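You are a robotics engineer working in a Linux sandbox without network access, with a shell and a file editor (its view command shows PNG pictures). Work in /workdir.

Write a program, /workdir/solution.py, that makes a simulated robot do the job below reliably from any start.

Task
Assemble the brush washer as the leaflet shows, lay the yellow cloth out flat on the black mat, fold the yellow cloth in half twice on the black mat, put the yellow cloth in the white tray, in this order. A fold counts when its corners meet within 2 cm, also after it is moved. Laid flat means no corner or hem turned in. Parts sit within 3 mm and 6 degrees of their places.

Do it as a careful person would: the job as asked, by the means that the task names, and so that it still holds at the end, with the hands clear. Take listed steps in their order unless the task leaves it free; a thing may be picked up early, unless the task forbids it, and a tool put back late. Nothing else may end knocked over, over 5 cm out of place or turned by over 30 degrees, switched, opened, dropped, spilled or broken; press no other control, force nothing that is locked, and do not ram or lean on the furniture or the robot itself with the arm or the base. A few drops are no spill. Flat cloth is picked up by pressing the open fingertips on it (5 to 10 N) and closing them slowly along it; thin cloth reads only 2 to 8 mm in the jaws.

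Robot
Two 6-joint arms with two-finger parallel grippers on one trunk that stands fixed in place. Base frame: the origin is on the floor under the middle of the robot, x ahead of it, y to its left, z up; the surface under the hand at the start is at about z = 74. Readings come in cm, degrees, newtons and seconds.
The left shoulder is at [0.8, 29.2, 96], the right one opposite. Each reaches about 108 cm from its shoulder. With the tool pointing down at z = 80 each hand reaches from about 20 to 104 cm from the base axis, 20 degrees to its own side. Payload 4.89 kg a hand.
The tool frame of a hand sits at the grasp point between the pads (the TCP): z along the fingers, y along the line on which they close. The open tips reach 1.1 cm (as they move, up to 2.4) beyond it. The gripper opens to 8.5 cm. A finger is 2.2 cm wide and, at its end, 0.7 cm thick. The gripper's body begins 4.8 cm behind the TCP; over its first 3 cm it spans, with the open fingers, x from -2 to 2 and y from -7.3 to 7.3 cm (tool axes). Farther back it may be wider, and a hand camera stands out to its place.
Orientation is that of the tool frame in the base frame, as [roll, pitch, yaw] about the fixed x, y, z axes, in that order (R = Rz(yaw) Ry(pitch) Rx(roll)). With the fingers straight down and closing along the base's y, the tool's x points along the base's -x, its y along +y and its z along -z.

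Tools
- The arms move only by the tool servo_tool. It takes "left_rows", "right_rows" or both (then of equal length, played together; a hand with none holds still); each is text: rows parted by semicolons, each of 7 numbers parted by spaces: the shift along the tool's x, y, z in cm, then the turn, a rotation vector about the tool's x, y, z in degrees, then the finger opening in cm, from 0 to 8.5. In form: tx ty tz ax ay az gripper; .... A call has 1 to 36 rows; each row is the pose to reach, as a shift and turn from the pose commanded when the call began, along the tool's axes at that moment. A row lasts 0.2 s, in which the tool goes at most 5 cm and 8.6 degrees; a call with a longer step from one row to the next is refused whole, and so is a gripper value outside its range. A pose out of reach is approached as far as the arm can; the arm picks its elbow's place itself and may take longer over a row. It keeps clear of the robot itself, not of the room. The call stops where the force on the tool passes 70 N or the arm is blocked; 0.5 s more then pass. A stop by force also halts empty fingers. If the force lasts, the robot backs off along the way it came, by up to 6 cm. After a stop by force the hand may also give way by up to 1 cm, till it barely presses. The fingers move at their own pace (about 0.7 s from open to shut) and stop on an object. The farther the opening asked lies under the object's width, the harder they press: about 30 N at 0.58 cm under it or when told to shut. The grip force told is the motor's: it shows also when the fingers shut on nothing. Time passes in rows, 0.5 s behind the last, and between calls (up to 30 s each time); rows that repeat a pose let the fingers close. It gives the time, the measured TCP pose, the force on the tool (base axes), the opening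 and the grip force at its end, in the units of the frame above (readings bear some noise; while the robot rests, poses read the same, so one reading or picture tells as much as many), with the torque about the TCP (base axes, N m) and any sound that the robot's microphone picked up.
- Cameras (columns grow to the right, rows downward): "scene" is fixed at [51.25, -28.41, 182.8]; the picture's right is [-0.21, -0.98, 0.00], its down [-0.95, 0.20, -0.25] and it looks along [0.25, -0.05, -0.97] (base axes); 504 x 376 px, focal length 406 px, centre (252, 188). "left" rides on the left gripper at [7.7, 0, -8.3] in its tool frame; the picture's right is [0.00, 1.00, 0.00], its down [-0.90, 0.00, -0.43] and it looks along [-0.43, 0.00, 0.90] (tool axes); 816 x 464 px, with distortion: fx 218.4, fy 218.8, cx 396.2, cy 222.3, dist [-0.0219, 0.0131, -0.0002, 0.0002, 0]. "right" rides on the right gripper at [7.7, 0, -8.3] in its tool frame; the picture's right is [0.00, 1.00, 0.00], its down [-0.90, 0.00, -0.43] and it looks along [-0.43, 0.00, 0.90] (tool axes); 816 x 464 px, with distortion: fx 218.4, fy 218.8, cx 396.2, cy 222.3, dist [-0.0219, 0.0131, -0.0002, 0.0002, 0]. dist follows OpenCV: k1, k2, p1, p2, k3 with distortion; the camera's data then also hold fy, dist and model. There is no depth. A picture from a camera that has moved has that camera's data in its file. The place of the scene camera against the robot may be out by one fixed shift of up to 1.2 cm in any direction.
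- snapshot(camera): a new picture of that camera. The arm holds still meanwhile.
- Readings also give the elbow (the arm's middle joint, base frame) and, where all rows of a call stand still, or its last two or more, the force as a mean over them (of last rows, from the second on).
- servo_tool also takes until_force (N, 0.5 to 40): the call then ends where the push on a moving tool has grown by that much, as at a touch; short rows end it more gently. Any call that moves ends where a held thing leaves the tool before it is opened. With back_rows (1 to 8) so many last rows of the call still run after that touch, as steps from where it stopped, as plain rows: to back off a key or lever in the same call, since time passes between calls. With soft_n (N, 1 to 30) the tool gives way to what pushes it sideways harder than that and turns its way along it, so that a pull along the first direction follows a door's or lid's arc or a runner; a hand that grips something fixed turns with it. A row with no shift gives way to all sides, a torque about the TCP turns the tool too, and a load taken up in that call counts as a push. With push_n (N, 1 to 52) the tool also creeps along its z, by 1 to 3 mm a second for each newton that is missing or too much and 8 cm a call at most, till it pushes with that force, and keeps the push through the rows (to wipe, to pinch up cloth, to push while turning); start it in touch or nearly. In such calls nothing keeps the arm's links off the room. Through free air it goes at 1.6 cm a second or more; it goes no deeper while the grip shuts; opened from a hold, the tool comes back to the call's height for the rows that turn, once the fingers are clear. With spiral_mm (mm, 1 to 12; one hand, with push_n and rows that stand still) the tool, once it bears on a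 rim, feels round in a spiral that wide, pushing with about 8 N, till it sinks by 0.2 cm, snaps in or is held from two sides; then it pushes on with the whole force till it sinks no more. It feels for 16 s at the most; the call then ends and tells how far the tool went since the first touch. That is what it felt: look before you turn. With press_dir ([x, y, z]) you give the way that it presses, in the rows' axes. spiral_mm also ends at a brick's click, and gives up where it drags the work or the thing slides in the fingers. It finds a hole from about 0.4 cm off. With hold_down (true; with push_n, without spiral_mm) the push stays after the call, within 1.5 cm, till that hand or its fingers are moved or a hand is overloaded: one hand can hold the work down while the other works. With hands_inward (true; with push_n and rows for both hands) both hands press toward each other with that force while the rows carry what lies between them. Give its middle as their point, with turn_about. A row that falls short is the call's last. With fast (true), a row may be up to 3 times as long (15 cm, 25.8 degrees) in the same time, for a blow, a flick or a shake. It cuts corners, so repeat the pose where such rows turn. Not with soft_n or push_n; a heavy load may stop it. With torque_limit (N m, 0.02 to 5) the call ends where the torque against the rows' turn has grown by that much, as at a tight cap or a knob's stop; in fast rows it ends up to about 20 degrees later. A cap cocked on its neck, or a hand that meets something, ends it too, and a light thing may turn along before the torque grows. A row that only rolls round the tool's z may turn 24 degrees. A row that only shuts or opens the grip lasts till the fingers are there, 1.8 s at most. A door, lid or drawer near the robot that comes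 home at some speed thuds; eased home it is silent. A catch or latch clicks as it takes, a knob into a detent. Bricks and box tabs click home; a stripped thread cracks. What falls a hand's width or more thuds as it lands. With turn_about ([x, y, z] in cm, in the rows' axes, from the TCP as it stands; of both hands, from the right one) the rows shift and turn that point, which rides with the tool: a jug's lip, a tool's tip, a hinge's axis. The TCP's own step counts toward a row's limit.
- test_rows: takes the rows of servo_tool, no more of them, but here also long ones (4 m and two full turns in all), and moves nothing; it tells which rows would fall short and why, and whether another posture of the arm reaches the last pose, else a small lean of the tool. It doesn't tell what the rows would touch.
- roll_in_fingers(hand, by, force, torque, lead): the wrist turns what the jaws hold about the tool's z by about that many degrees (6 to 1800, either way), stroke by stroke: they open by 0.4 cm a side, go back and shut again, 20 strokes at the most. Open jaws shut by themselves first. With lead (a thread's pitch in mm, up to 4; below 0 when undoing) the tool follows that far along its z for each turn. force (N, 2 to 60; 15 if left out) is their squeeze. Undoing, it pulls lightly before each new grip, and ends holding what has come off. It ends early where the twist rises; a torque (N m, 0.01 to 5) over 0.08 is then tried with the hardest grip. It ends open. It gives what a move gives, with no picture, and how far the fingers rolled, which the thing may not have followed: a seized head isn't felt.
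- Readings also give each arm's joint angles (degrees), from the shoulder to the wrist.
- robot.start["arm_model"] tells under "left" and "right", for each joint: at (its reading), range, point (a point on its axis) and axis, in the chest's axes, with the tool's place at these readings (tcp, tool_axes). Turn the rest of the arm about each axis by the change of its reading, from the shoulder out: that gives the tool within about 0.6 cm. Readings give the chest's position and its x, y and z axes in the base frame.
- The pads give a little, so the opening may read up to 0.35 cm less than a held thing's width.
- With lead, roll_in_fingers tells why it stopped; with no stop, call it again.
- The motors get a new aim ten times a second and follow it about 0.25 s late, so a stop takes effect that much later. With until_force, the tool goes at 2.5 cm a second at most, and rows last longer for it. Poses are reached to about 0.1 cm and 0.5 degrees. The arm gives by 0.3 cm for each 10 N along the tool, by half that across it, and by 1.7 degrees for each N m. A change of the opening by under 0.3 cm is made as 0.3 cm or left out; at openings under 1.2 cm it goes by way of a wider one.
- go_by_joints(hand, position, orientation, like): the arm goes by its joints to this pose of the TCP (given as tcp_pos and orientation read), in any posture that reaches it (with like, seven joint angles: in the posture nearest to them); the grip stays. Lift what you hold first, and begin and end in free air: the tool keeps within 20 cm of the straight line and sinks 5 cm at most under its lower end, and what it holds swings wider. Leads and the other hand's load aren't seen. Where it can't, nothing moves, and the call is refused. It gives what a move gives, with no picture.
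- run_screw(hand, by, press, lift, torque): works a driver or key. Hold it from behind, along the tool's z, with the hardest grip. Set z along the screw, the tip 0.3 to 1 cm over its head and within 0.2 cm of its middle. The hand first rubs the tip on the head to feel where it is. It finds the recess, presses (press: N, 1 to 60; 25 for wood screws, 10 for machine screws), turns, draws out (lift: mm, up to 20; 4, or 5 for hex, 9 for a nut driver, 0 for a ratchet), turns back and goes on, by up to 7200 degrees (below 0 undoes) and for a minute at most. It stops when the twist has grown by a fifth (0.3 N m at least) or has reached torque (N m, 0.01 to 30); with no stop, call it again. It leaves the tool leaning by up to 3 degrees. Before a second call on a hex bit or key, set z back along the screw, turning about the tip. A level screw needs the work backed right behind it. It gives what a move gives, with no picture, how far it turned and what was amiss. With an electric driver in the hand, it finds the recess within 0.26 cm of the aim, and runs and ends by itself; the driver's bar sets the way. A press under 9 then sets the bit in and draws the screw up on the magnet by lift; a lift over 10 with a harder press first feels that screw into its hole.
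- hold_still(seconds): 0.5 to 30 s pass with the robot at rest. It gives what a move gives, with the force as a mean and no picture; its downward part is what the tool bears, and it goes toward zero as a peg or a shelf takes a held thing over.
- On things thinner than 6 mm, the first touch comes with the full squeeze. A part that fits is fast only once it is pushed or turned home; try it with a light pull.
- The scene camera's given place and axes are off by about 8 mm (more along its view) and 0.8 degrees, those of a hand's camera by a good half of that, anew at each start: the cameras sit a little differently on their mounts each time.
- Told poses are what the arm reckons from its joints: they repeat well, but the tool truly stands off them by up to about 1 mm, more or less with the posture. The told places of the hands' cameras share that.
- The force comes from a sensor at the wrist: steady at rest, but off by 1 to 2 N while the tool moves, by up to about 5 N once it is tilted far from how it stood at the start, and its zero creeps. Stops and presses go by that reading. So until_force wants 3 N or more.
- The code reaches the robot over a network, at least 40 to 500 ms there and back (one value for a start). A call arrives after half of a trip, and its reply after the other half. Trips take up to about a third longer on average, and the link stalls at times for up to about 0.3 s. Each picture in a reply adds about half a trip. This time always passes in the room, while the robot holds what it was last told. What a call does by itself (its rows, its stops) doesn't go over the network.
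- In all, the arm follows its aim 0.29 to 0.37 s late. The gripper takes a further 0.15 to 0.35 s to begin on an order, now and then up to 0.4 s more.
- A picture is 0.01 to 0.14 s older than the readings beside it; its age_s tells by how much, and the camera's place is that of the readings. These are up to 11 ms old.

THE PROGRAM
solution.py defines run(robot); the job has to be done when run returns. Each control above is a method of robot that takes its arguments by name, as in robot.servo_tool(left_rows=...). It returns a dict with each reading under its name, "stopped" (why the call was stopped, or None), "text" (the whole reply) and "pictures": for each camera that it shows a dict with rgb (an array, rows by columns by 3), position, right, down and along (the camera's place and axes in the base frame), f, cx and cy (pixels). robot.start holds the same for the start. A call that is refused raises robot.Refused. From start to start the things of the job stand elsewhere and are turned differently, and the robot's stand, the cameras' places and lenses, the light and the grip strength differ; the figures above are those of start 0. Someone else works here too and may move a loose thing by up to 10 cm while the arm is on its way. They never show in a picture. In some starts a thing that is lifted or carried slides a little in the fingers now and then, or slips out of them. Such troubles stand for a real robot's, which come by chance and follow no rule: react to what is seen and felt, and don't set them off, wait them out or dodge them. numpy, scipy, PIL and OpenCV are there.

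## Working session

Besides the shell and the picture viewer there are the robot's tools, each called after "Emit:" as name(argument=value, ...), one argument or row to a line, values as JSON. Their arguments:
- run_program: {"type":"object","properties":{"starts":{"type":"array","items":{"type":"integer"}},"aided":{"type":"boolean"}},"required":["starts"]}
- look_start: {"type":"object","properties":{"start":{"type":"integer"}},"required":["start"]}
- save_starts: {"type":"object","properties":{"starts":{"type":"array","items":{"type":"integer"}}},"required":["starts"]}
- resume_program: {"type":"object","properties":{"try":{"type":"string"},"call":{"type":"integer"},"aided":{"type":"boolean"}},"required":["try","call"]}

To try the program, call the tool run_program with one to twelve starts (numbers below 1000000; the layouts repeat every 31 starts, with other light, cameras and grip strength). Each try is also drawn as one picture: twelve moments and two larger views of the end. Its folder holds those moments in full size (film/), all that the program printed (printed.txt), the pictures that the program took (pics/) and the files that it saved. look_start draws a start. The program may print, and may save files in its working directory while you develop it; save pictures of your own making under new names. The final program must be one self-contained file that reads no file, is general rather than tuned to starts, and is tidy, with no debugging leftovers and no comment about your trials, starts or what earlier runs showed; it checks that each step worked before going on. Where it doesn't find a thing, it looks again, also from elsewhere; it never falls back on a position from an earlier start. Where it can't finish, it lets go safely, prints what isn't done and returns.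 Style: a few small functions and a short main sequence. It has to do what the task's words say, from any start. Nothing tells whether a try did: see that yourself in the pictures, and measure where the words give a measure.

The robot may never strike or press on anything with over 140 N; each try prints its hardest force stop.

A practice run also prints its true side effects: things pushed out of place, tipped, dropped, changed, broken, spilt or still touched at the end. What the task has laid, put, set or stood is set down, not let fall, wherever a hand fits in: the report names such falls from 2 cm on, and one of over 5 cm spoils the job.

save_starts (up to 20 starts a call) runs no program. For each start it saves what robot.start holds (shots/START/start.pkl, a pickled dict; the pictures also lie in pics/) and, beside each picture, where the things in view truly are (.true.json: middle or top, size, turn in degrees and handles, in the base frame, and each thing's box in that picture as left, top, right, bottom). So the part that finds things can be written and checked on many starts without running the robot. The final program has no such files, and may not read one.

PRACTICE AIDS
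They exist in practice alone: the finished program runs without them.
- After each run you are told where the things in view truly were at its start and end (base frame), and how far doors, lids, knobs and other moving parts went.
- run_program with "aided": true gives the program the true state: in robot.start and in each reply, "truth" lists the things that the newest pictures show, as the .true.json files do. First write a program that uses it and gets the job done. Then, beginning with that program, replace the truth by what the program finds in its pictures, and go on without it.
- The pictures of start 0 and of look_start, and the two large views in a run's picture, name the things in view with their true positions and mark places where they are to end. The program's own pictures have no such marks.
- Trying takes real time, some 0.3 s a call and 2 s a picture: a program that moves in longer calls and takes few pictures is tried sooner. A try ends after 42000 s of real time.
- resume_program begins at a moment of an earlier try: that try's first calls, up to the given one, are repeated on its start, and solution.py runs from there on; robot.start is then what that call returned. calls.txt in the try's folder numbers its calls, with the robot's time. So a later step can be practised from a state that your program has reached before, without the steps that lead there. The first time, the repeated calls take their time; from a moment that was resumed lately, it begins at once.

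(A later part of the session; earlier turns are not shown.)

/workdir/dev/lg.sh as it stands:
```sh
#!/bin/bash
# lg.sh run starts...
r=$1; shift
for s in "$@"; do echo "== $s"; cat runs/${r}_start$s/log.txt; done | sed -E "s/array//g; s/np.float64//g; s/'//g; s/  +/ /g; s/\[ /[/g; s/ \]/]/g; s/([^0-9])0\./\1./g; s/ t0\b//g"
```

```bash
cd /workdir && dev/lg.sh 023 3 6 10 13 21 25 | cut -c1-210
```

```text
== 3
HEM 1.2 DRAW 5 TAP (1.0, 1.2) FORCE False
 spiral: [] stopped in row 3 (left hand): it sank and bears again, or is held from two sides; the commanded pose is now the measured one
#89 t188 look open .29 share .31 z [.1 .1 .1 .1]
#96 t199 pinch_once r w.25 c3[.2 . .2] (.17:.3)
#101 t206 fetch 
#103 t209 look open .45 share .45 z [.1 1.6 .1 .5]
#113 t228 pinch_once l w.25 c3[1.2 -.1 1.8] (.14:.5)
#122 t240 pinch_once r w.15 c2[.2 -. .3] (.17:-.3)
#129 t262 spread 
#131 t267 look open .99 share 1.01 sides [29.4 29.9 29.3 29.6] miss [.3 .5 -.2 1.1] true [.1 .7 .1 1.7] z [.1 1.1 .6 1.2] [0 1 2 3]
#136 t278 iron 
#138 t282 look open 1.00 share 1.02 sides [29.6 29.4 29.6 29.8] miss [.3 .5 -.3 .7] true [. .7 -.1 1.1] z [.1 1.1 .6 .1] [0 1 2 3]
#141 t291 pat 
#143 t294 look open 1.00 share 1.02 sides [29.7 29.4 29.7 29.7] miss [.4 .6 -.3 .6] true [. .6 -. 1.1] z [.1 1.1 .6 .1] [0 1 2 3]
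#148 t305 iron 
#153 t317 iron 
#155 t320 look open 1.00 share 1.02 sides [29.2 29.3 29.7 29.9] miss [.2 -.1 -.2 .7] true [-.1 -.2 . 1.1] z [.1 1. .6 .1] [0 1 2 3]
#166 t342 pinch_once l w.28 (.01:.0) | r w.28 (-.00:-.5)
#176 t359 look open .50 share .52 sides [29.6 14.9 29.6 15.] z [1.1 1.1 .1 .9] PAIRS 0-3[-.8 .7 .2] 1.1 1-2[-.3 .5 1.] 1.2
#183 t376 pinch_once r w.40 (.00:.2)
#190 ridge w.47 slack 9.7
 laid z [.3 2. 1.1 .1] SPREAD 2.2 xy 1.9 x[1.1 -.1 -.7 -.4] y[.5 -.1 . -.5]
#198 t416 look open .27 share .26 sides [15. 14.7 14.5 14.9] z [.3 2.1 1.1 .1] SPREAD 2.3 xy 2.0 x[1.1 -.1 -.8 -.4] y[.6 -.1 .1 -.4]
#202 tap moved x[-.1 .5 .9 .6] y[. .2 -.1 -.1] tipz .02
#204 t431 look open .26 share .26 sides [14.9 14.8 14.7 14.7] z [.3 2.1 1.1 .1] SPREAD 2.1 xy 1.4 x[.6 -. -.3 -.2] y[.6 .1 -. -.5]
#207 t440 pat 
#209 t443 look open .26 share .26 sides [14.9 14.8 14.7 14.8] z [.3 1.7 .7 .1] SPREAD 1.7 xy 1.3 x[.7 -. -.3 -.3] y[.4 . -.1 -.5]
#215 t454 find_tray tray[.03 -.32 .] .5
#222 t471 pinch_once r w.43 (.35:-.1)
 laid z [.5 2. 1. .3] SPREAD 1.8 xy 1.1 x[.5 .1 -.3 -.3] y[.5 -.1 -.1 -.3]
#230 t487 look open .26 share .26 sides [15.3 14.6 14.5 15.3] z [.5 2. 1. .3] SPREAD 1.8 xy 1.1 x[.5 .1 -.3 -.3] y[.5 -.1 -.2 -.3]
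tank[. -.1 .] 0 plate[-.1 -.1 .1] 0 rest[.07 -. .15] 0
== 6
HEM 1.2 DRAW 6.5 TAP (1.0, 1.2) FORCE False
#79 t181 look open .36 share .36 z [.1 .1 .1 .3]
#88 t202 pinch_once r w.23 c2[-.1 -. -.] (.09:.4)
#99 t221 pinch_once l w.23 c3[.1 .1 .5] (.10:.5)
#106 t244 spread 
#108 t248 look open .99 share 1.01 sides [29.4 29.2 29.5 30.2] miss [.2 .4 1.2 1.7] true [.1 .6 2. 2.4] z [.1 1.2 1.9 1.1] [0 1 2 3]
#113 t260 iron 
#118 t273 iron 
#120 t276 look open .99 share 1.03 sides [29.3 29.5 30. 29.9] miss [.2 .3 -.3 .9] true [.1 .4 .3 1.4] z [.1 1.2 1.4 .1] [0 1 2 3]
#123 t286 pat 
#125 t289 look open .99 share 1.03 sides [29.8 29.5 29.8 30.] miss [.3 .4 -.3 .8] true [.2 .6 .3 1.3] z [.1 1.2 1.4 .1] [0 1 2 3]
#130 t302 iron 
#132 t305 look open 1.00 share 1.03 sides [29.5 29.3 29.9 30.] miss [.1 .4 -.4 .9] true [.1 .5 .2 1.5] z [.1 1.2 1.4 .1] [0 1 2 3]
#142 t328 pinch_once l w.29 (-.03:.4) | r w.29 (-.00:-.0)
#152 t347 look open .50 share .52 sides [29.9 14.9 29.6 15.] z [1.5 1.4 .1 .9] PAIRS 0-3[-.9 .6 .6] 1.2 1-2[-.1 1.1 1.3] 1.7
#159 t366 pinch_once r w.41 (.00:.1)
#166 ridge w.41 slack 9.5
 laid z [.1 2.2 .7 .1] SPREAD 2.6 xy 2.2 x[1. .1 -1.1 -.1] y[.7 -.6 -.1 -.1]
#174 t404 look open .27 share .26 sides [15.7 15. 14.4 14.8] z [.1 2.2 .7 .1] SPREAD 2.7 xy 2.2 x[1. .1 -1.1 -.1] y[.8 -.6 -. -.1]
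#178 tap moved x[. .1 .3 .3] y[-.1 -.1 . -.2] tipz .07
#180 t420 look open .27 share .26 sides [15.7 15. 14.4 14.8] z [.1 2.6 .5 .1] SPREAD 3.0 xy 1.9 x[.8 . -1. .] y[.8 -.6 .1 -.2]
#183 t430 pat 
#185 t433 look open .27 share .26 sides [15.6 15. 14.4 14.7] z [.1 1.9 .2 .1] SPREAD 2.3 xy 2.2 x[1. .1 -1. -.2] y[.7 -.5 -.1 -.1]
#191 t445 find_tray tray[.05 -.2 .] -.0
#198 t463 pinch_once r w.35 (.35:.1)
 laid z [.4 2.3 .8 .4] SPREAD 2.4 xy 1.9 x[.7 .3 -.8 -.2] y[.9 -.5 -.2 -.]
#206 t481 look open .27 share .26 sides [15.9 14.6 14.1 15.4] z [.4 2.2 .8 .4] SPREAD 2.3 xy 1.9 x[.8 .2 -.8 -.2] y[.8 -.6 -.2 .]
tank[.03 -.12 .] 0 plate[-.05 -.18 .1] 1 rest[-.09 .02 .15] 0
== 10
HEM .6 DRAW 5 TAP (3.1, 1.2) FORCE False
#88 t203 look open .31 share .32 z [.1 .1 .1 .1]
#97 t224 pinch_once l w.20 c3[-.1 . .1] (.07:-.2)
#106 t239 pinch_once r w.40 c2[.3 .1 -.1] (.17:-.5)
#113 t262 spread 
#115 t268 look open .98 share 1.00 sides [29.4 29.5 29.5 29.8] miss [. .4 1.4 1.8] true [-. .2 2.9 2.6] z [.1 .4 1.3 1.4] [0 1 2 3]
#120 t280 iron 
#125 t293 iron 
#127 t296 look open 1.00 share 1.02 sides [29.5 29.6 29.9 29.6] miss [.1 .4 -.2 .6] true [-. .2 .8 1.1] z [.1 .4 1.8 .1] [0 1 2 3]
#130 t306 pat 
#132 t310 look open 1.00 share 1.03 sides [29.6 29.6 29.9 29.6] miss [. .3 -.1 .6] true [-.1 .2 .7 1.2] z [.1 .4 1.8 .1] [0 1 2 3]
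#137 t322 iron 
#139 t325 look open 1.00 share 1.02 sides [29.5 29.6 29.9 29.5] miss [-. .3 -.1 .6] true [-.2 .2 .8 1.] z [.1 .4 1.8 .1] [0 1 2 3]
#149 t348 pinch_once l w.28 (-.02:.4) | r w.28 (-.00:.5)
#159 t367 look open .50 share .52 sides [29.8 14.8 29.8 14.9] z [1.5 .7 .1 .9] PAIRS 0-3[-.7 .8 .6] 1.2 1-2[-.1 .7 .6] .9
#166 t385 pinch_once r w.36 (.00:-.3)
#173 ridge w.40 slack 7.0
 laid z [.2 1.5 .2 .1] SPREAD 1.6 xy 1.4 x[.6 .1 -.8 .] y[.3 -.1 -. -.1]
#181 t430 look open .26 share .26 sides [15. 14.8 14.6 14.8] z [.2 1.5 .2 .1] SPREAD 1.6 xy 1.6 x[.7 .1 -.8 .1] y[.4 -.1 -. -.1]
#185 tap moved x[. .4 .6 .3] y[. . .1 .1] tipz .14
#187 t445 look open .26 share .26 sides [15. 14.9 14.7 14.6] z [.2 1.9 .4 .1] SPREAD 1.8 xy .9 x[.4 .2 -.5 .1] y[.3 -.2 . -.1]
#190 t455 pat 
#192 t458 look open .26 share .25 sides [14.9 14.9 14.7 14.6] z [.2 1.4 .2 .1] SPREAD 1.4 xy 1.1 x[.5 .2 -.6 -.1] y[.2 -.2 -.1 -.1]
#198 t470 find_tray tray[-.05 -.32 .] .1
#206 t490 pinch_once r w.24 (.42:-.4)
 laid z [.5 1.5 .8 .6] SPREAD 2.3 xy 2.1 x[.2 .2 -.5 .] y[1.1 -1. -.9 .7]
#214 t508 look open .28 share .27 sides [16.5 14.8 15. 15.] z [.5 1.5 .8 .6] SPREAD 2.3 xy 2.1 x[.2 .3 -.5 .1] y[1.1 -1. -.9 .7]
tank[. -. .] 0 plate[-.1 -.1 .1] 0 rest[-.03 . .15] 1
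== 13
HEM 1.2 DRAW 5 TAP (3.1, 1.2) FORCE False
#88 t199 look open .33 share .33 z [.1 .1 .1 .1]
#95 t212 pinch_once r w.25 c3[-.1 .1 .2] (.17:-.3)
#100 t219 fetch 
#102 t222 look open .42 share .41 z [.1 .1 .1 .8]
 STOP #110 stopped in row 2 (right hand): the held thing left the tool; the commanded pose is now the measured one
#111 t238 pinch_once l w.25 c3[.4 -. 1.] (.17:-.5) | r w.00 c2[.5 -1.5 -1.5] (.17:.2)
#123 t255 pinch_once r w.20 c2[-. . .3] (.07:.1)
#130 t277 spread 
#132 t283 look open .98 share 1.01 sides [29.1 29.7 29.6 29.5] miss [-. .5 .4 1.4] true [-.1 .7 .8 1.9] z [.1 1.1 1.2 1.1] [0 1 2 3]
#137 t295 iron 
#139 t298 look open .99 share 1.01 sides [29.3 29.6 29.5 29.7] miss [.2 .3 .4 .6] true [.1 .6 .8 1.1] z [.1 1.1 1.1 .1] [0 1 2 3]
#142 t308 pat 
#144 t311 look open 1.00 share 1.01 sides [29.2 29.5 29.9 29.7] miss [.2 .4 .5 .7] true [. .6 .8 1.2] z [.1 1.1 1.2 .1] [0 1 2 3]
#149 t323 iron 
#151 t327 look open .99 share 1.01 sides [29.2 29.4 29.8 29.7] miss [.1 .4 .5 .6] true [.1 .5 .8 1.] z [.1 1.1 1.2 .1] [0 1 2 3]
#159 t347 pinch_once l w.28 (.00:-.5) | r w.28 (.00:-.5)
#169 t366 look open .51 share .51 sides [29.6 14.8 29.7 14.6] z [1.5 1.2 .1 .9] PAIRS 0-3[-.8 .5 .6] 1.1 1-2[-.2 .5 1.1] 1.2
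#178 t383 pinch_once r w.33 (.01:.0)
#185 ridge w.53 slack 9.5
 laid z [.1 2. 1. .1] SPREAD 2.1 xy 1.0 x[.3 .3 -.4 -.4] y[.3 . . -.4]
#193 t420 look open .26 share .25 sides [14.9 14.7 14.7 14.8] z [.1 2. 1. .1] SPREAD 2.0 xy .9 x[.3 .4 -.4 -.3] y[.4 -. .1 -.3]
#197 tap moved x[.1 .6 .7 .3] y[. . .1 .] tipz .14
#199 t436 look open .26 share .26 sides [15. 14.6 14.8 14.8] z [.1 2.1 1. .1] SPREAD 2.3 xy 1.0 x[-. .6 -.1 -.4] y[.3 -.1 .1 -.4]
#202 t446 pat 
#204 t449 look open .26 share .26 sides [15. 14.7 14.7 14.8] z [.1 1.6 .7 .1] SPREAD 1.8 xy 1.0 x[.1 .4 -.1 -.5] y[.2 .1 .1 -.3]
#210 t460 find_tray tray[-.09 .11 .] -.6
#217 t479 pinch_once r w.40 (.35:-.2)
 laid z [.4 1.9 1.1 .3] SPREAD 1.8 xy .9 x[.1 .5 -.1 -.4] y[.3 -.1 -. -.1]
#225 t496 look open .26 share .25 sides [14.8 14.8 14.6 15.1] z [.4 1.9 1.1 .3] SPREAD 1.8 xy .8 x[.1 .4 -.1 -.4] y[.3 -.1 -. -.1]
tank[. . .] 0 plate[-.1 . .1] 0 rest[-.03 -.1 .15] 0
== 21
HEM .6 DRAW 5 TAP (1.0, 1.2) FORCE False
Trying again: the base was not gripped
 spiral: [] None
#99 t261 look open .33 share .34 z [.1 .1 .1 .1]
#108 t279 pinch_once r w.21 c3[. .2 .1] (.14:-.0)
#113 t287 fetch 
#115 t291 look open .44 share .44 z [.5 .8 .1 .5]
#124 t311 pinch_once l w.28 c3[.3 .1 1.6] (.09:-.1)
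#133 t328 pinch_once r w.21 c2[-1.7 . 1.1] (.17:-.5)
#140 t350 spread 
#142 t356 look open .99 share 1.00 sides [29.4 29. 29.4 30.2] miss [.2 .4 .8 1.6] true [.1 .5 1.7 2.3] z [.1 1.1 2. 1.1] [0 1 2 3]
#147 t369 iron 
#152 t383 iron 
#154 t386 look open 1.00 share 1.02 sides [29.4 29.1 29.8 30.] miss [.3 .3 -.4 .9] true [.2 .4 -.1 1.4] z [.1 1.1 .9 .1] [0 1 2 3]
#157 t397 pat 
#159 t400 look open 1.00 share 1.02 sides [29.5 29.1 29.8 29.9] miss [.2 .4 -.4 .8] true [. .5 -.1 1.3] z [.1 1.1 .9 .1] [0 1 2 3]
#164 t413 iron 
#166 t417 look open 1.00 share 1.02 sides [29.4 29.1 29.8 30.] miss [.2 .4 -.5 .8] true [.2 .5 -.2 1.4] z [.1 1.1 .9 .1] [0 1 2 3]
#177 t444 pinch_once l w.23 (-.02:-.3) | r w.28 (-.01:.6)
#187 t464 look open .50 share .52 sides [30. 15. 29.5 14.7] z [1. 1.3 .1 .9] PAIRS 0-3[-1.5 .3 .1] 1.5 1-2[-.1 .6 1.2] 1.3
#197 t488 pinch_once r w.39 (.04:-.2)
#204 ridge w.44 slack 9.5
 laid z [.1 2.2 .9 .1] SPREAD 2.5 xy 2.0 x[1.1 .2 -.6 -.5] y[.6 -.4 .2 -.6]
#212 t528 look open .27 share .26 sides [15.2 14.7 14.4 14.9] z [.1 2.2 1. .1] SPREAD 2.5 xy 1.9 x[1. . -.7 -.5] y[.6 -.3 .2 -.6]
#216 tap moved x[. . .2 .1] y[. -.1 -.1 -.3] tipz .09
#218 t545 look open .27 share .26 sides [15.2 14.7 14.4 14.9] z [.1 2.2 1.6 .1] SPREAD 2.5 xy 2.1 x[1. -. -.5 -.4] y[.8 -.2 .2 -.8]
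#221 t555 pat 
#223 t558 look open .27 share .26 sides [15.2 14.7 14.4 14.9] z [.1 1.5 .9 .1] SPREAD 2.0 xy 1.9 x[1.1 -.1 -.6 -.4] y[.6 -.1 .2 -.5]
#229 t571 find_tray tray[.03 -.37 .] .0
#236 t590 pinch_once r w.53 (.35:.1)
 laid z [.3 1.8 1.1 .3] SPREAD 1.9 xy 1.7 x[.7 .2 -.5 -.4] y[.8 -.2 -.1 -.5]
#244 t610 look open .26 share .26 sides [15.3 14.5 14.3 15.5] z [.3 1.8 1.1 .3] SPREAD 1.8 xy 1.7 x[.7 .2 -.4 -.4] y[.8 -.2 -.1 -.5]
tank[.02 .11 .] 0 plate[.09 .18 .1] 0 rest[-.08 .06 .15] 0
== 25
HEM .6 DRAW 6.5 TAP (1.0, 1.2) FORCE False
#88 t194 look open .31 share .32 z [.1 .1 .1 .2]
#96 t208 pinch_once r w.21 c3[.2 -.1 .1] (.07:.3)
#101 t215 fetch 
#103 t218 look open .41 share .42 z [.4 .3 .1 .6]
#112 t236 pinch_once l w.24 c3[.3 -.2 .9] (.08:.0)
#123 t254 pinch_once r w.24 c2[4.9 1.4 .1] (.15:-.3)
#130 t274 spread 
#132 t278 look open .72 share .74 z [.3 .6 .2 1.1]
#143 t298 pinch_once l w.17 c0[.3 . .5] (.15:.7) | r w.28 c3[.7 . 1.8] (.14:.3)
#151 t319 spread 
#153 t323 look open .99 share 1.01 sides [29.6 29.9 28.9 29.7] miss [-. . 2. .] true [.4 -.2 2.7 1.] z [1. .3 1.8 1.3] [1 2 3 0]
#158 t335 iron 
#160 t338 look open .99 share 1.03 sides [29.1 29.9 30.1 29.7] miss [. -.2 .1 .4] true [.4 -.4 1. .9] z [1. .1 1.4 .7] [1 2 3 0]
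#168 t357 pinch_once l w.24 (.00:.1) | r w.24 (.00:.5)
#178 t375 look open .50 share .52 sides [30.6 15.1 29.4 14.5] z [.1 1. .9 .6] PAIRS 1-0[-.5 -.4 .9] 1.1 2-3[-.3 -.6 .3] .7
#187 t391 pinch_once r w.00 (.00:.3)
#192 t398 second_fold FAILED the fingers did not catch every layer
Trying again: the fingers did not catch every layer
#192 t398 put_down 
#194 t400 look open .50 share .52 sides [30.6 15.3 29.4 14.7] z [.1 1.1 .9 .6] PAIRS 1-0[-.5 -.4 1.] 1.2 2-3[-.4 -.6 .3] .8
#201 t423 pinch_once r w.35 (.00:.0)
#208 ridge w.53 slack 9.2
 laid z [.3 .1 1.7 .8] SPREAD 2.1 xy 1.6 x[-.1 1. -.4 -.5] y[-.1 .1 .3 -.3]
#216 t461 look open .26 share .26 sides [15.5 14.7 14.7 15.3] z [.3 .1 1.6 .8] SPREAD 2.1 xy 1.6 x[-.1 1. -.4 -.4] y[-.1 . .3 -.4]
#220 tap moved x[.1 . .7 .7] y[. . . -.2] tipz .13
#222 t476 look open .26 share .26 sides [15.7 14.8 14.5 15.] z [.3 .1 1.4 .5] SPREAD 1.6 xy 1.1 x[-.4 .7 -.1 -.1] y[. .1 .4 -.5]
#225 t485 pat 
#227 t488 look open .26 share .26 sides [15.7 14.8 14.6 15.] z [.3 .1 1. .7] SPREAD 1.4 xy 1.1 x[-.3 .8 -.2 -.1] y[-. .1 .4 -.4]
#233 t500 find_tray tray[.04 -.3 .] -.1
#240 t517 pinch_once r w.35 (.35:.1)
 laid z [.6 .3 1.7 .8] SPREAD 1.6 xy 1.3 x[-.2 .6 -.1 -.3] y[. .3 .2 -.6]
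#248 t534 look open .26 share .26 sides [15.2 14.6 14.2 15.4] z [.6 .3 1.7 .9] SPREAD 1.5 xy 1.2 x[-.2 .6 -. -.3] y[. .2 .2 -.6]
tank[. . .] 0 plate[. . .1] 1 rest[-.03 -.1 .15] 0
```

```bash
cd /workdir && dev/lg.sh 023 4 14 30 | cut -c1-190
```

```text
== 4
HEM .6 DRAW 6.5 TAP (1.0, 1.2) FORCE False
Trying again: the plate has moved
 STOP #98 stopped in row 9 (left hand): the held thing left the tool; the commanded pose is now the measured one
Trying again: stopped in row 9 (left hand): the held thing left the tool; the commanded pose is now the measured one
Trying again: the rest has moved
Trying again: the rest was not gripped
Trying again: the rest was not gripped
Trying again: the rest has moved
Trying again: the rest was not gripped
Trying again: the rest has moved
Trying again: the rest has moved
Trying again: the rest was not gripped
Trying again: the rest has moved
Trying again: the rest has moved
The job is not done: the brush washer is not fully assembled
tank[.1 . .] 0 plate[.1 . .1] 0 rest[-19.33 -1.6 -2.35] -34 t90
== 14
HEM .6 DRAW 6.5 TAP (3.1, 1.2) FORCE False
 STOP #35 stopped in row 7 (right hand): the held thing left the tool; the commanded pose is now the measured one
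Trying again: stopped in row 7 (right hand): the held thing left the tool; the commanded pose is now the measured one
 spiral: [] stopped in row 3 (right hand): it sank and bears again, or is held from two sides; the commanded pose is now the measured one
 STOP #94 stopped in row 9 (right hand): the held thing left the tool; the commanded pose is now the measured one
Trying again: stopped in row 9 (right hand): the held thing left the tool; the commanded pose is now the measured one
Trying again: the rest has moved
Trying again: the rest has moved
Trying again: the fingers met something at the rest
Trying again: the fingers met something at the rest
Trying again: the fingers met something at the rest
Trying again: the rest has moved
Trying again: the fingers met something at the rest
Trying again: the rest has moved
Trying again: the fingers met something at the rest
Trying again: the rest has moved
The job is not done: the brush washer is not fully assembled
tank[.02 -.14 .] 0 plate[.02 -.14 .1] 0 rest[-15.28 -20.01 -.35] 31 t90
== 30
HEM 1.2 DRAW 6.5 TAP (1.0, 1.2) FORCE False
 spiral: [] None
#89 t208 look open .26 share .27 z [.1 .1 .1 .2]
#97 t220 pinch_once r w.23 c3[.1 -. .5] (.29:-.2)
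#102 t228 fetch 
#104 t231 look open .33 share .33 z [.1 1.7 .4 .4]
#115 t250 pinch_once l w.33 c3[2.2 -1. .6] (.27:-.4)
#126 t266 pinch_once r w.17 c2[-.1 -.1 1.1] (.14:-.5)
#133 t285 spread 
#135 t290 look open .67 share .68 z [.6 .8 .6 2.7]
#146 t308 pinch_once l w.17 c0[.5 . .9] (.37:1.0) | r w.26 c3[-.4 .1 2.] (.22:.5)
#154 t330 spread 
#156 t334 look open .84 share .85 sides [30. 20.2 29.6 31.] miss [.6 .6 .3 1.5] true [.7 .3 1.8 1.9] z [.8 .1 2.3 .6] [1 2 3 0]
#166 t351 pinch_once r w.23 c1[-.4 -.1 1.4] (.17:-.7)
#171 t358 fetch 
#173 t362 look open .88 share .89 sides [30.4 22.3 28.9 30.7] miss [1. .5 .6 1.2] true [1.6 .2 1.4 1.7] z [1.2 .1 1.6 .8] [1 2 3 0]
#184 t380 pinch_once l w.23 c1[-.3 .1 1.4] (.16:-.1) | r w.20 c0[-.2 . 1.3] (.21:-1.0)
#192 t401 spread 
#194 t405 look open .98 share 1.00 sides [29.2 29.7 29.1 29.5] miss [.5 1.3 .2 .] true [.5 1.7 .3 .7] z [.1 1.6 .7 1.] [2 3 0 1]
#199 t416 iron 
#201 t419 look open .99 share 1.01 sides [29.3 29.7 29.1 29.6] miss [.6 .2 .2 .1] true [.5 .5 .3 .7] z [.1 1.2 .7 1.] [2 3 0 1]
#206 t431 iron 
#208 t434 look open .99 share 1.01 sides [29.4 29.7 29.2 29.4] miss [-. .3 .2 .1] true [-.1 .5 .3 .8] z [.1 1.2 .7 1.] [2 3 0 1]
#218 t455 pinch_once l w.23 (-.02:-.0) | r w.23 (-.06:.3)
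#228 t473 look open .50 share .51 sides [29.7 14.9 29.2 14.5] z [.1 .1 .9 1.4] PAIRS 2-1[-1.1 -.2 .8] 1.4 3-0[-.4 .1 1.3] 1.4
#236 t490 pinch_once r w.53 (.12:-.1)
#239 t497 second_fold FAILED a hand fell short of its pose
Trying again: a hand fell short of its pose
 laid z [.1 .1 .6 .1] SPREAD 4.1 xy 4.1 x[-.1 -.6 -1.4 2.2] y[.2 .7 .5 -1.4]
#247 t511 put_down 
#249 t515 look open .27 share .25 sides [15.2 15.4 14.9 14.9] z [.1 .1 1. .1] SPREAD 3.5 xy 3.4 x[-.2 -.7 -1.2 2.1] y[.5 .9 -.3 -1.1]
The fold is not neat; the cloth is opened again.
#258 t529 pinch_once r w.33 (.37:-.2)
#263 t537 fetch 
#265 t540 look open .27 share .27 sides [13.1 16.6 16.1 15.9] z [.1 .1 .3 .1] SPREAD 6.5 xy 6.5 x[-. -1.3 -2.5 3.9] y[.4 -.7 -.3 .6]
#275 t557 pinch_once r w.23 (.15:-.5)
#284 t574 put_down 
#286 t578 look open .44 share .42 z [1. 1. .1 1.1]
#293 t590 pinch_once r w.23 (.17:-.2)
#298 t596 fetch 
#300 t600 look open .49 share .49 z [1. 1. .1 1.1]
#311 t620 pinch_once r w.23 c0[.1 .1 2.2] c3[1.8 .4 1.2] (.18:1.0)
#321 t637 pinch_once l w.23 (.26:-.4)
 STOP #323 stopped in row 8 (right hand): the held thing left the tool; the commanded pose is now the measured one
#323 t639 spread FAILED stopped in row 8 (right hand): the held thing left the tool; the commanded pose is now the measured one
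Trying again: stopped in row 8 (right hand): the held thing left the tool; the commanded pose is now the measured one
#331 t659 put_down FAILED the left hand cannot reach [88. -29. 76.]
The job is not done: the left hand cannot reach [88. -29. 76.]
tank[.1 .1 .] 0 plate[.1 .1 .1] 1 rest[-.03 -. .15] 0
```

```bash
cd /workdir && dev/lg.sh 023 2 20 24 | grep -v 'iron\|pat $' | cut -c1-170; for s in 2 3 4 6 10 13 14 20 21 24 25 30; do echo -n "$s:"; stat -c %y runs/023_start$s/log.txt | cut -c12-16 | tr '\n' ' '; ls -l --time-style=full-iso runs/023_start$s/*.jpg | awk '{print $7}' | sort | sed -n '1p;$p' | cut -c1-5 | tr '\n' ' '; done; echo; grep -c "left the tool" runs/011_start*/log.txt | tr '\n' ' '; grep -h "left the tool" runs/01[01]_start*/log.txt | cut -c1-100
```

```text
== 2
HEM .6 DRAW 5 TAP (1.0, 1.2) FORCE True
#24 t59 look open .28 share .29 z [.1 .1 .1 .2]
#32 t75 pinch_once r w.24 c3[.3 -.1 .1] (.05:.3)
#37 t83 fetch 
#39 t86 look open .41 share .40 z [.1 2.2 .4 .4]
#48 t108 pinch_once l w.20 c3[.9 -. 1.6] (.05:.2)
#60 t129 pinch_once r w.15 c2[-.3 -.1 1.2] (.18:-.5)
#67 t152 spread 
#69 t158 look open .99 share 1.01 sides [29.4 29.1 29.3 30.1] miss [.3 .3 -. 1.5] true [.1 -. .7 2.4] z [.1 .2 1.3 1.1] [0 1 2 3]
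#76 t175 look open .98 share 1.02 sides [29.5 29.3 29.8 29.9] miss [.2 .4 .2 .8] true [-. .1 .4 1.5] z [.1 .2 .5 .1] [0 1 2 3]
#81 t189 look open 1.00 share 1.03 sides [29.6 29.5 29.9 29.9] miss [.2 .5 .2 .8] true [. .1 .5 1.6] z [.1 .2 .4 .1] [0 1 2 3]
#88 t205 look open .99 share 1.02 sides [29.4 29.5 29.7 29.9] miss [.3 .6 .4 .7] true [-.1 .1 .4 1.4] z [.1 .2 .1 .1] [0 1 2 3]
#95 t222 look open .99 share 1.02 sides [29.4 29.5 29.7 29.9] miss [.3 .2 .4 .7] true [-.1 -.3 .4 1.4] z [.1 .2 .1 .1] [0 1 2 3]
#103 t243 pinch_once l w.29 (.00:-.1) | r w.29 (.00:-.3)
#113 t263 look open .51 share .52 sides [29.8 14.9 29.4 14.9] z [1. .4 .2 .9] PAIRS 0-3[-.9 .7 .1] 1.1 1-2[-.4 -.1 .2] .5
#120 t282 pinch_once r w.40 (.00:-.3)
#127 ridge w.48 slack 9.7
 laid z [.7 1.5 1.3 .1] SPREAD 1.6 xy 1.5 x[1. -.2 -.3 -.3] y[.4 .2 -. -.4]
#135 t334 look open .26 share .26 sides [15. 14.7 14.7 14.9] z [.7 1.6 1.3 .1] SPREAD 1.6 xy 1.5 x[1. -.3 -.3 -.3] y[.4 .1 -.1 -.4]
#139 tap moved x[. .2 .2 .2] y[. -.1 -.1 -.6] tipz .11
#141 t350 look open .26 share .26 sides [15. 14.7 14.7 15.] z [.7 2.1 1.8 .1] SPREAD 2.2 xy 1.8 x[.8 -.3 -.3 -.3] y[.6 .2 -. -.8]
#146 t364 look open .26 share .26 sides [15. 14.8 14.7 14.9] z [.7 1.8 1.5 .1] SPREAD 2.0 xy 1.6 x[.8 -.3 -.4 -.2] y[.5 .2 . -.8]
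FORCED
Trying again: forced
#146 t364 put_down 
#148 t366 look open .26 share .26 sides [15.2 14.9 14.9 15.1] z [.7 1.8 1.5 .1] SPREAD 2.0 xy 1.6 x[.8 -.3 -.4 -.2] y[.5 .2 . -.8]
#156 t382 pinch_once r w.33 c1[1.1 1.3 -.6] c2[1.8 1.5 -.8] c3[1.6 1.4 -1.3] c0[-.1 3.5 -.5] (.08:.3)
#165 t402 put_down 
#167 t406 look open .56 share .54 z [.9 2.5 3.6 .3]
#175 t426 pinch_once r w.15 c3[-2.2 .6 -.5] (.17:.1)
#185 t447 pinch_once l w.15 c0[-.4 -.1 1.1] (.05:.5)
#192 t470 spread 
#194 t474 look open .90 share .91 sides [27.7 29.3 25.2 29.6] miss [.6 -.2 -.8 .2] true [.5 .4 .7 .7] z [.4 .1 .6 .4] [1 2 3 0]
#204 t495 pinch_once l w.24 c1[.3 .1 .8] (.11:.3) | r w.15 c0[-.1 .1 2.] (.13:.2)
#212 t518 spread 
#214 t522 look open .99 share 1.02 sides [29.4 29.7 29.4 29.9] miss [.3 .2 -.1 1.4] true [.1 -.3 .5 2.] z [.1 .1 1.4 .7] [2 3 0 1]
#221 t539 look open 1.00 share 1.01 sides [29.3 29.7 29.5 29.7] miss [.5 .2 .1 1.1] true [.1 -.2 .6 1.5] z [-.1 .1 1.2 .6] [2 3 0 1]
#226 t554 look open 1.00 share 1.01 sides [29.3 29.6 29.6 29.8] miss [.5 .2 .1 1.5] true [.1 -.3 .6 1.7] z [-.1 .1 1.2 .1] [2 3 0 1]
#233 t570 look open 1.00 share .98 sides [29. 28.7 29.6 28.7] miss [.5 .2 .1 .9] true [. -.3 . 1.] z [-.1 .1 1.2 -.1] [2 3 0 1]
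#242 t594 pinch_once l w.29 (-.12:.4) | r w.29 (-.03:-.2)
#252 t614 look open .52 share .51 sides [30. 14.8 29.5 14.9] z [.1 .7 1.1 .2] PAIRS 2-1[-.3 .7 .4] .9 3-0[-.1 -.1 .1] .2
#259 t634 pinch_once r w.15 (.00:-.4)
#264 t642 second_fold FAILED the fingers did not catch every layer
Trying again: the fingers did not catch every layer
#264 t642 put_down 
CAPPED
tank[11.46 -18.54 -1.] -11 plate[1.66 -13.06 -1.3] -39 rest[-2.86 14.6 -1.05] 79
== 20
HEM 1.2 DRAW 6.5 TAP (3.1, 1.2) FORCE True
#24 t55 look open .31 share .33 z [.1 .1 .1 .3]
#31 t69 pinch_once r w.25 c3[.2 -. .9] (.17:-.4)
#36 t77 fetch 
#38 t81 look open .44 share .44 z [.1 3.1 .1 .7]
#49 t99 pinch_once l w.12 c3[-. -.1 -.1] (.37:1.0) | r w.15 c2[.5 -.1 -.1] (.16:.2)
#52 t104 spread FAILED the cloth slipped out of the fingers
Trying again: the cloth slipped out of the fingers
#60 t127 put_down 
#62 t132 look open .43 share .41 z [-.6 .1 1.6 .1]
#69 t146 pinch_once r w.20 c2[-.4 . 2.4] (.17:-.4)
#74 t153 fetch 
#76 t157 look open .44 share .42 z [-.3 .1 1.4 .1]
#83 t170 pinch_once r w.15 c2[-.2 . 2.3] (.17:.0)
#88 t177 fetch 
#90 t181 look open .43 share .41 z [-.3 .1 1.7 .1]
#97 t195 pinch_once r w.15 c2[.2 -.1 2.3] (.17:-.1)
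#102 t202 fetch 
#104 t206 look open .43 share .41 z [-.3 .1 1.8 .1]
#111 t220 pinch_once r w.15 c2[.2 -. 2.4] (.17:.0)
#116 t226 fetch 
#118 t230 look open .43 share .41 z [-.2 .1 1.8 .1]
#125 t244 pinch_once r w.15 c2[.3 -. 2.5] (.17:-.0)
#130 t251 fetch 
#132 t255 look open .42 share .41 z [-.1 .1 1.9 .1]
#139 t268 pinch_once r w.15 c2[.1 -. 2.5] (.17:-.1)
#144 t275 fetch 
#146 t279 look open .42 share .41 z [-.1 .1 1.9 .1]
#153 t292 pinch_once r w.15 c2[.2 -.1 2.3] (.17:.0)
#158 t299 fetch 
#160 t303 look open .42 share .42 z [.1 .1 2.1 .1]
#167 t316 pinch_once r w.15 c2[1.2 -.1 3.] (.17:-.5)
#172 t323 fetch 
#174 t327 look open .42 share .42 z [.1 .1 2. .1]
#182 t344 pinch_once l w.15 c0[.4 -.3 -.1] (.17:-.2)
#192 t362 pinch_once r w.33 (.26:.5)
#199 t381 spread 
#201 t385 look open .60 share .62 z [2.6 3.5 1.2 .3]
#209 t403 pinch_once r w.33 c2[-1.9 -.4 2.8] (.00:.3)
#221 t423 pinch_once l w.25 c1[-.1 -.2 1.] (.20:1.0)
#228 t446 spread peel
#230 t450 look open .88 share .90 sides [28.2 29.1 26.1 29.7] miss [.3 .4 -1. 4.7] true [.7 .2 -.1 5.7] z [1.2 .7 .4 1.3] [0 3 2 1]
#239 t470 pinch_once l w.25 c0[1.5 .2 1.5] (.09:.0)
#250 t488 pinch_once r w.45 c1[1.8 .2 3.] (.14:-.1)
#257 t511 spread 
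#259 t515 look open .88 share .91 sides [30.5 29.2 25.6 27.4] miss [.7 1.2 3.4 -.1] true [.6 .9 5. .2] z [.6 .1 3. .2] [3 2 1 0]
#268 t532 pinch_once l w.25 c3[.4 .2 .7] (.05:.5) | r w.15 c0[. .1 .] (.09:.4)
#276 t554 spread 
#278 t558 look open .98 share 1.01 sides [29. 29.5 29.5 29.8] miss [-.3 .3 . 1.4] true [.9 .1 .6 2.1] z [2.1 .6 1.3 .9] [2 1 0 3]
#285 t573 look open .95 share .99 sides [28.6 29.6 29.8 29.3] miss [1.9 .5 .4 1.3] true [4. .2 .7 1.6] z [4.2 .7 1.3 .5] [2 1 0 3]
#295 t600 look open .99 share 1.00 sides [28.6 29.2 29.6 29.8] miss [. .3 .1 .6] true [-.1 .1 .7 1.2] z [. .7 1.3 .9] [2 1 0 3]
#302 t615 look open .99 share 1.00 sides [28.8 29.2 29.5 29.8] miss [.2 .3 .2 .4] true [.1 .1 .7 .8] z [. .7 1.3 .6] [2 1 0 3]
#310 t634 pinch_once l w.25 (.00:.1) | r w.28 (.00:.0)
#320 t653 look open .49 share .51 sides [29.8 14.8 29.6 14.4] z [.1 1.1 1. .1] PAIRS 2-3[-1.1 -.3 .9] 1.5 1-0[.1 .4 1.] 1.1
#327 t670 pinch_once r w.40 (.00:-.2)
#334 ridge w.45 slack 10.1
 laid z [1.1 1.6 .3 .7] SPREAD 1.6 xy 1.2 x[-.4 .1 .6 -.4] y[.1 -.4 .5 -.3]
#342 t703 look open .27 share .26 sides [14.8 14.9 14.7 14.9] z [1. 1.6 .3 .7] SPREAD 1.6 xy 1.1 x[-.4 .1 .6 -.4] y[.1 -.4 .5 -.2]
#346 tap moved x[.9 .4 .7 1.3] y[. . . -.1] tipz .17
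#348 t718 look open .26 share .25 sides [15. 15. 14.7 14.2] z [.6 1.6 .1 .7] SPREAD 1.9 xy 1.1 x[-.3 -.3 .4 .1] y[.1 -.4 .5 -.3]
#353 t731 look open .26 share .26 sides [14.9 14.9 14.8 14.6] z [.5 1.2 .2 .5] SPREAD 1.4 xy .9 x[-.4 -. .5 -.] y[.2 -.3 .4 -.2]
FORCED
Trying again: forced
#353 t731 put_down 
#355 t733 look open .26 share .26 sides [15.1 15.1 14.9 14.8] z [.5 1.2 .2 .5] SPREAD 1.4 xy .9 x[-.4 -. .5 -.] y[.2 -.3 .4 -.2]
#363 t747 pinch_once r w.28 c1[.4 .7 -.7] c3[.4 4.3 -1.2] c2[-.5 4.5 -1.4] c0[.2 4.7 -1.] (-.08:-.0)
#371 t765 put_down 
#373 t769 look open .84 share .85 z [.4 .8 .7 .2]
#381 t784 pinch_once l w.25 c2[2.5 -1.3 .1] (.17:.4) | r w.28 c1[. .1 .7] (.17:-.5)
#389 t805 spread 
#391 t809 look open .86 share .89 sides [29.3 27.5 30. 24.2] miss [.7 .2 1.5 .1] true [.5 -.2 4.1 4.7] z [. .5 1. .7] [3 0 1 2]
#401 t830 pinch_once l w.15 c3[.4 .1 1.] (.37:.1)
#412 t848 pinch_once r w.33 c2[-2. .2 .1] (.21:-.4)
#419 t870 spread 
#421 t874 look open .84 share .86 sides [25.1 29.6 24.6 30.] miss [.1 -.1 -.1 .3] true [.1 3.2 3.3 .8] z [.3 1.1 .4 .6] [0 1 2 3]
#431 t892 pinch_once l w.20 c0[-.6 .2 1.] (.10:.4) | r w.20 c3[.2 -. .8] (.12:.1)
#439 t914 spread 
#441 t918 look open .99 share 1.01 sides [29.4 30.2 29.5 29.7] miss [2.6 -. 1.1 .4] true [3.5 -.1 1.4 1.1] z [1.9 .5 .1 .7] [1 2 3 0]
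#453 t945 look open 1.00 share 1.01 sides [29.1 29.6 29.6 29.7] miss [.3 -.1 .2 .6] true [1. -.3 .4 1.] z [.3 .6 .4 .5] [1 2 3 0]
#460 t960 look open 1.00 share 1.02 sides [29.1 29.6 29.7 29.6] miss [.3 . .3 -.2] true [.9 -.3 .3 .1] z [.3 .6 .3 .4] [1 2 3 0]
#468 t980 pinch_once l w.25 (.00:-.4) | r w.25 (.00:.1)
CAPPED
tank[-7.23 2.27 -1.] 28 plate[6.38 29.74 -1.3] -26 rest[-6.69 22.18 -1.05] 47
== 24
HEM 1.2 DRAW 5 TAP (1.0, 1.2) FORCE True
#24 t52 look open .33 share .35 z [.4 .1 .1 .2]
#32 t66 pinch_once r w.20 c3[.2 -. .] (.08:-.1)
#37 t72 fetch 
#39 t76 look open .44 share .45 z [.7 .1 .1 .6]
#50 t92 pinch_once l w.20 c3[.1 -.2 1.5] (.18:-.8) | r w.16 c2[.5 -.1 .2] (.16:.3)
#58 t113 spread 
#60 t118 look open .99 share 1.02 sides [29.6 29.5 29.5 29.9] miss [.2 .5 .1 1.6] true [.3 .5 .6 2.3] z [.1 .8 1.2 1.] [0 1 2 3]
#67 t132 look open 1.00 share 1.03 sides [29.6 29.6 29.9 30.] miss [.1 .4 .1 .8] true [.2 .5 .5 1.4] z [.1 .9 1. .1] [0 1 2 3]
#72 t145 look open 1.00 share 1.03 sides [29.6 29.8 30. 29.9] miss [.2 .4 .2 .8] true [.2 .5 .6 1.4] z [.1 .9 1. .1] [0 1 2 3]
#79 t160 look open 1.00 share 1.03 sides [29.4 29.6 30.1 30.] miss [. .4 .1 .9] true [.2 .5 .6 1.5] z [.1 .9 1. .1] [0 1 2 3]
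#87 t179 pinch_once l w.29 (.00:-.3) | r w.29 (.00:-.5)
#97 t196 look open .51 share .52 sides [30. 15. 29.9 14.9] z [1.4 1. .1 .9] PAIRS 0-3[-1. .5 .5] 1.2 1-2[-.2 .3 .9] 1.0
#105 t208 pinch_once r w.00 (.08:-.4)
#110 t215 second_fold FAILED the fingers did not catch every layer
Trying again: the fingers did not catch every layer
#110 t215 put_down 
#112 t218 look open .51 share .52 sides [30. 15. 29.7 14.9] z [1.4 1. .1 .9] PAIRS 0-3[-.9 .4 .5] 1.1 1-2[-.2 .3 .9] 1.0
#119 t229 pinch_once r w.00 (.00:-.3)
#124 t236 second_fold FAILED the fingers did not catch every layer
Trying again: the fingers did not catch every layer
#124 t236 put_down 
#126 t239 look open .51 share .52 sides [30. 15. 29.7 15.] z [1.4 1. .1 .9] PAIRS 0-3[-.9 .4 .5] 1.1 1-2[-.2 .3 .9] 1.0
 STOP #133 stopped in row 2 (right hand): the held thing left the tool; the commanded pose is now the measured one
#134 t252 pinch_once r w.00 (.00:-.4)
#139 t263 second_fold FAILED the fingers did not catch every layer
Trying again: the fingers did not catch every layer
#139 t263 put_down 
#141 t265 look open .51 share .52 sides [30. 15. 29.7 15.] z [1.4 1. .1 .9] PAIRS 0-3[-1. .4 .5] 1.2 1-2[-.2 .3 .9] 1.0
#148 t277 pinch_once r w.00 (.00:-.2)
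#153 t284 second_fold FAILED the fingers did not catch every layer
Trying again: the fingers did not catch every layer
#153 t284 put_down 
#155 t286 look open .51 share .52 sides [30. 15. 29.7 14.9] z [1.4 1. .1 .9] PAIRS 0-3[-1. .4 .5] 1.2 1-2[-.2 .3 .9] 1.0
 STOP #161 stopped in row 5 (right hand): the held thing left the tool; the commanded pose is now the measured one
#163 t299 pinch_once r w.00 (.00:.4)
#168 t306 second_fold FAILED the fingers did not catch every layer
Trying again: the fingers did not catch every layer
#168 t306 put_down 
#170 t309 look open .51 share .52 sides [30. 15. 29.7 14.9] z [1.4 1. .1 .9] PAIRS 0-3[-1. .4 .5] 1.2 1-2[-.2 .3 .9] 1.0
#180 t324 pinch_once r w.00 (.00:.7)
#185 t336 second_fold FAILED the fingers did not catch every layer
Trying again: the fingers did not catch every layer
#185 t336 put_down 
#187 t339 look open .51 share .52 sides [30. 15. 29.9 15.] z [1.4 1. .1 .9] PAIRS 0-3[-1. .4 .5] 1.2 1-2[-.2 .3 .9] 1.0
 STOP #194 stopped in row 2 (right hand): the held thing left the tool; the commanded pose is now the measured one
#195 t352 pinch_once r w.00 (.00:-.1)
#200 t358 second_fold FAILED the fingers did not catch every layer
Trying again: the fingers did not catch every layer
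#200 t358 put_down 
#202 t361 look open .51 share .52 sides [30. 15. 29.8 14.9] z [1.4 1. .1 .9] PAIRS 0-3[-1. .4 .5] 1.2 1-2[-.2 .3 .9] 1.0
 STOP #209 stopped in row 2 (right hand): the held thing left the tool; the commanded pose is now the measured one
#210 t374 pinch_once r w.00 (.00:-.4)
#215 t381 second_fold FAILED the fingers did not catch every layer
Trying again: the fingers did not catch every layer
#215 t381 put_down 
#217 t384 look open .51 share .52 sides [30. 15. 29.7 15.] z [1.4 1. .1 .9] PAIRS 0-3[-1. .4 .5] 1.2 1-2[-.2 .3 .9] 1.0
#224 t397 pinch_once r w.00 (.00:-.1)
#229 t404 second_fold FAILED the fingers did not catch every layer
Trying again: the fingers did not catch every layer
#229 t404 put_down 
#231 t406 look open .51 share .52 sides [30. 15. 29.7 15.] z [1.4 1. .1 .9] PAIRS 0-3[-1. .4 .5] 1.2 1-2[-.2 .3 .9] 1.0
 STOP #238 stopped in row 2 (right hand): the held thing left the tool; the commanded pose is now the measured one
#239 t420 pinch_once r w.00 (.00:.2)
#244 t440 second_fold FAILED the fingers did not catch every layer
Trying again: the fingers did not catch every layer
#244 t440 put_down 
#246 t443 look open .51 share .52 sides [30. 15. 29.7 15.] z [1.4 1. .1 .9] PAIRS 0-3[-1. .4 .5] 1.2 1-2[-.2 .3 .9] 1.0
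 STOP #256 stopped in row 2 (right hand): the held thing left the tool; the commanded pose is now the measured one
#257 t459 pinch_once r w.00 (.03:-.2)
#262 t467 second_fold FAILED the fingers did not catch every layer
Trying again: the fingers did not catch every layer
#262 t467 put_down 
#264 t469 look open .51 share .52 sides [30. 15. 29.7 15.] z [1.4 1. .1 .9] PAIRS 0-3[-1. .5 .5] 1.2 1-2[-.2 .3 .9] 1.0
 STOP #270 stopped in row 5 (right hand): the held thing left the tool; the commanded pose is now the measured one
#272 t482 pinch_once r w.00 (.00:-.4)
#277 t489 second_fold FAILED the fingers did not catch every layer
Trying again: the fingers did not catch every layer
#277 t489 put_down 
#279 t491 look open .51 share .52 sides [30. 14.9 29.7 15.2] z [1.4 1. .1 .9] PAIRS 0-3[-1. .5 .5] 1.2 1-2[-.2 .3 .9] 1.0
#286 t503 pinch_once r w.00 (.00:-.1)
#291 t510 second_fold FAILED the fingers did not catch every layer
Trying again: the fingers did not catch every layer
#291 t510 put_down 
#293 t512 look open .51 share .52 sides [30. 15. 29.7 15.] z [1.4 1. .1 .9] PAIRS 0-3[-1. .5 .5] 1.2 1-2[-.2 .3 .9] 1.0
 STOP #299 stopped in row 7 (right hand): the held thing left the tool; the commanded pose is now the measured one
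#301 t525 pinch_once r w.00 (.00:.0)
#306 t532 second_fold FAILED the fingers did not catch every layer
Trying again: the fingers did not catch every layer
#306 t532 put_down 
#308 t535 look open .51 share .52 sides [30. 15. 29.7 14.9] z [1.4 1. .1 .9] PAIRS 0-3[-1. .5 .5] 1.2 1-2[-.2 .3 .9] 1.0
#318 t550 pinch_once r w.00 (-.06:.6)
#323 t562 second_fold FAILED the fingers did not catch every layer
Trying again: the fingers did not catch every layer
#323 t562 put_down 
#325 t564 look open .51 share .52 sides [29.8 15. 29.8 15.] z [1.4 1. .1 .9] PAIRS 0-3[-1. .5 .5] 1.2 1-2[-.2 .3 .9] 1.0
#332 t577 pinch_once r w.00 (.00:.1)
#337 t584 second_fold FAILED the fingers did not catch every layer
Trying again: the fingers did not catch every layer
#337 t584 put_down 
#339 t586 look open .51 share .52 sides [30. 15. 29.7 14.9] z [1.4 1. .1 .9] PAIRS 0-3[-1. .5 .5] 1.2 1-2[-.2 .3 .9] 1.0
 STOP #346 stopped in row 2 (right hand): the held thing left the tool; the commanded pose is now the measured one
#347 t598 pinch_once r w.00 (.00:-.1)
#352 t604 second_fold FAILED the fingers did not catch every layer
Trying again: the fingers did not catch every layer
#352 t604 put_down 
#354 t607 look open .51 share .52 sides [30. 14.9 29.7 15.2] z [1.4 1. .1 .9] PAIRS 0-3[-1. .5 .5] 1.2 1-2[-.2 .3 .9] 1.0
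#361 t619 pinch_once r w.00 (.00:-.1)
#366 t626 second_fold FAILED the fingers did not catch every layer
Trying again: the fingers did not catch every layer
#366 t626 put_down 
#368 t628 look open .51 share .52 sides [30. 15. 29.7 14.9] z [1.4 1. .1 .9] PAIRS 0-3[-1. .5 .5] 1.2 1-2[-.2 .3 .9] 1.0
#377 t643 pinch_once r w.00 (.01:-.0)
#382 t650 second_fold FAILED the fingers did not catch every layer
Trying again: the fingers did not catch every layer
#382 t650 put_down 
#384 t652 look open .51 share .52 sides [30. 14.9 29.7 15.1] z [1.4 1. .1 .9] PAIRS 0-3[-1. .5 .5] 1.2 1-2[-.2 .3 .9] 1.0
#391 t664 pinch_once r w.00 (.00:-.3)
#396 t671 second_fold FAILED the fingers did not catch every layer
Trying again: the fingers did not catch every layer
#396 t671 put_down 
#398 t673 look open .51 share .52 sides [30. 15. 29.7 15.] z [1.4 1. .1 .9] PAIRS 0-3[-.9 .5 .5] 1.1 1-2[-.2 .3 .9] 1.0
#405 t686 pinch_once r w.00 (.00:.1)
#410 t693 second_fold FAILED the fingers did not catch every layer
Trying again: the fingers did not catch every layer
#410 t693 put_down 
#412 t695 look open .51 share .52 sides [30. 15. 29.7 15.] z [1.4 1. .1 .9] PAIRS 0-3[-.9 .5 .5] 1.1 1-2[-.2 .3 .9] 1.0
 STOP #418 stopped in row 5 (right hand): the held thing left the tool; the commanded pose is now the measured one
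#420 t707 pinch_once r w.00 (.00:-.4)
#425 t714 second_fold FAILED the fingers did not catch every layer
Trying again: the fingers did not catch every layer
#425 t714 put_down 
#427 t716 look open .51 share .52 sides [29.8 15. 29.8 14.9] z [1.4 1. .1 .9] PAIRS 0-3[-.9 .5 .5] 1.1 1-2[-.2 .3 .9] 1.0
 STOP #434 stopped in row 2 (right hand): the held thing left the tool; the commanded pose is now the measured one
#435 t733 pinch_once r w.07 (.00:-.4)
#440 t740 second_fold FAILED the fingers did not catch every layer
Trying again: the fingers did not catch every layer
#440 t740 put_down 
#442 t742 look open .51 share .52 sides [30. 15. 29.7 14.9] z [1.4 1. .1 .9] PAIRS 0-3[-.9 .5 .5] 1.1 1-2[-.2 .3 .9] 1.0
#449 t754 pinch_once r w.00 (.00:-.1)
#454 t760 second_fold FAILED the fingers did not catch every layer
Trying again: the fingers did not catch every layer
#454 t760 put_down 
The job is not done: the cloth is not folded twice
tank[-14.4 -5.31 -1.] 7 plate[-5.43 -19.07 -1.3] -73 rest[-10.08 -8.38 -1.05] -84
2:10:19 08:32 10:18 3:09:41 08:32 09:41 4:09:24 08:33 09:24 6:09:44 08:32 09:44 10:09:44 08:32 09:43 13:09:46 08:32 09:46 14:09:26 08:32 09:26 20:11:04 08:32 11:03 21:09:53 08:32 09:53 24:10:22 08:32 10:21 25:09:58 08:32 09:58 30:10:22 08:32 10:21 
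runs/011_start10/log.txt:0 runs/011_start13/log.txt:0 runs/011_start14/log.txt:3 runs/011_start2/log.txt:6 runs/011_start20/log.txt:2 runs/011_start21/log.txt:2 runs/011_start24/log.txt:0 runs/011_start25/log.txt:3 runs/011_start3/log.txt:0 runs/011_start30/log.txt:0 runs/011_start4/log.txt:0 runs/011_start6/log.txt:0    STOP #56 stopped in row 5 (left hand): the held thing left the tool; the commanded pose is now th
#56 t141 move FAILED stopped in row 5 (left hand): the held thing left the tool; the commanded pose 
<run_path>.Failed: stopped in row 5 (left hand): the held thing left the tool; the commanded pose is
   STOP #205 stopped in row 23 (left hand): the held thing left the tool; the commanded pose is now 
#205 t454 spread FAILED stopped in row 23 (left hand): the held thing left the tool; the commanded p
Trying again: stopped in row 23 (left hand): the held thing left the tool; the commanded pose is now
   STOP #153 stopped in row 23 (left hand): the held thing left the tool; the commanded pose is now 
#153 t383 spread FAILED stopped in row 23 (left hand): the held thing left the tool; the commanded p
Trying again: stopped in row 23 (left hand): the held thing left the tool; the commanded pose is now
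   STOP #260 stopped in row 22 (left hand): the held thing left the tool; the commanded pose is now 
#260 t638 spread FAILED stopped in row 22 (left hand): the held thing left the tool; the commanded p
Trying again: stopped in row 22 (left hand): the held thing left the tool; the commanded pose is now
   STOP #61 stopped in row 7 (left hand): the held thing left the tool; the commanded pose is now th
Trying again: stopped in row 7 (left hand): the held thing left the tool; the commanded pose is now 
   STOP #27 stopped in row 8 (right hand): the held thing left the tool; the commanded pose is now t
Trying again: stopped in row 8 (right hand): the held thing left the tool; the commanded pose is now
   STOP #248 stopped in row 23 (left hand): the held thing left the tool; the commanded pose is now 
#248 t481 spread FAILED stopped in row 23 (left hand): the held thing left the tool; the commanded p
Trying again: stopped in row 23 (left hand): the held thing left the tool; the commanded pose is now
```

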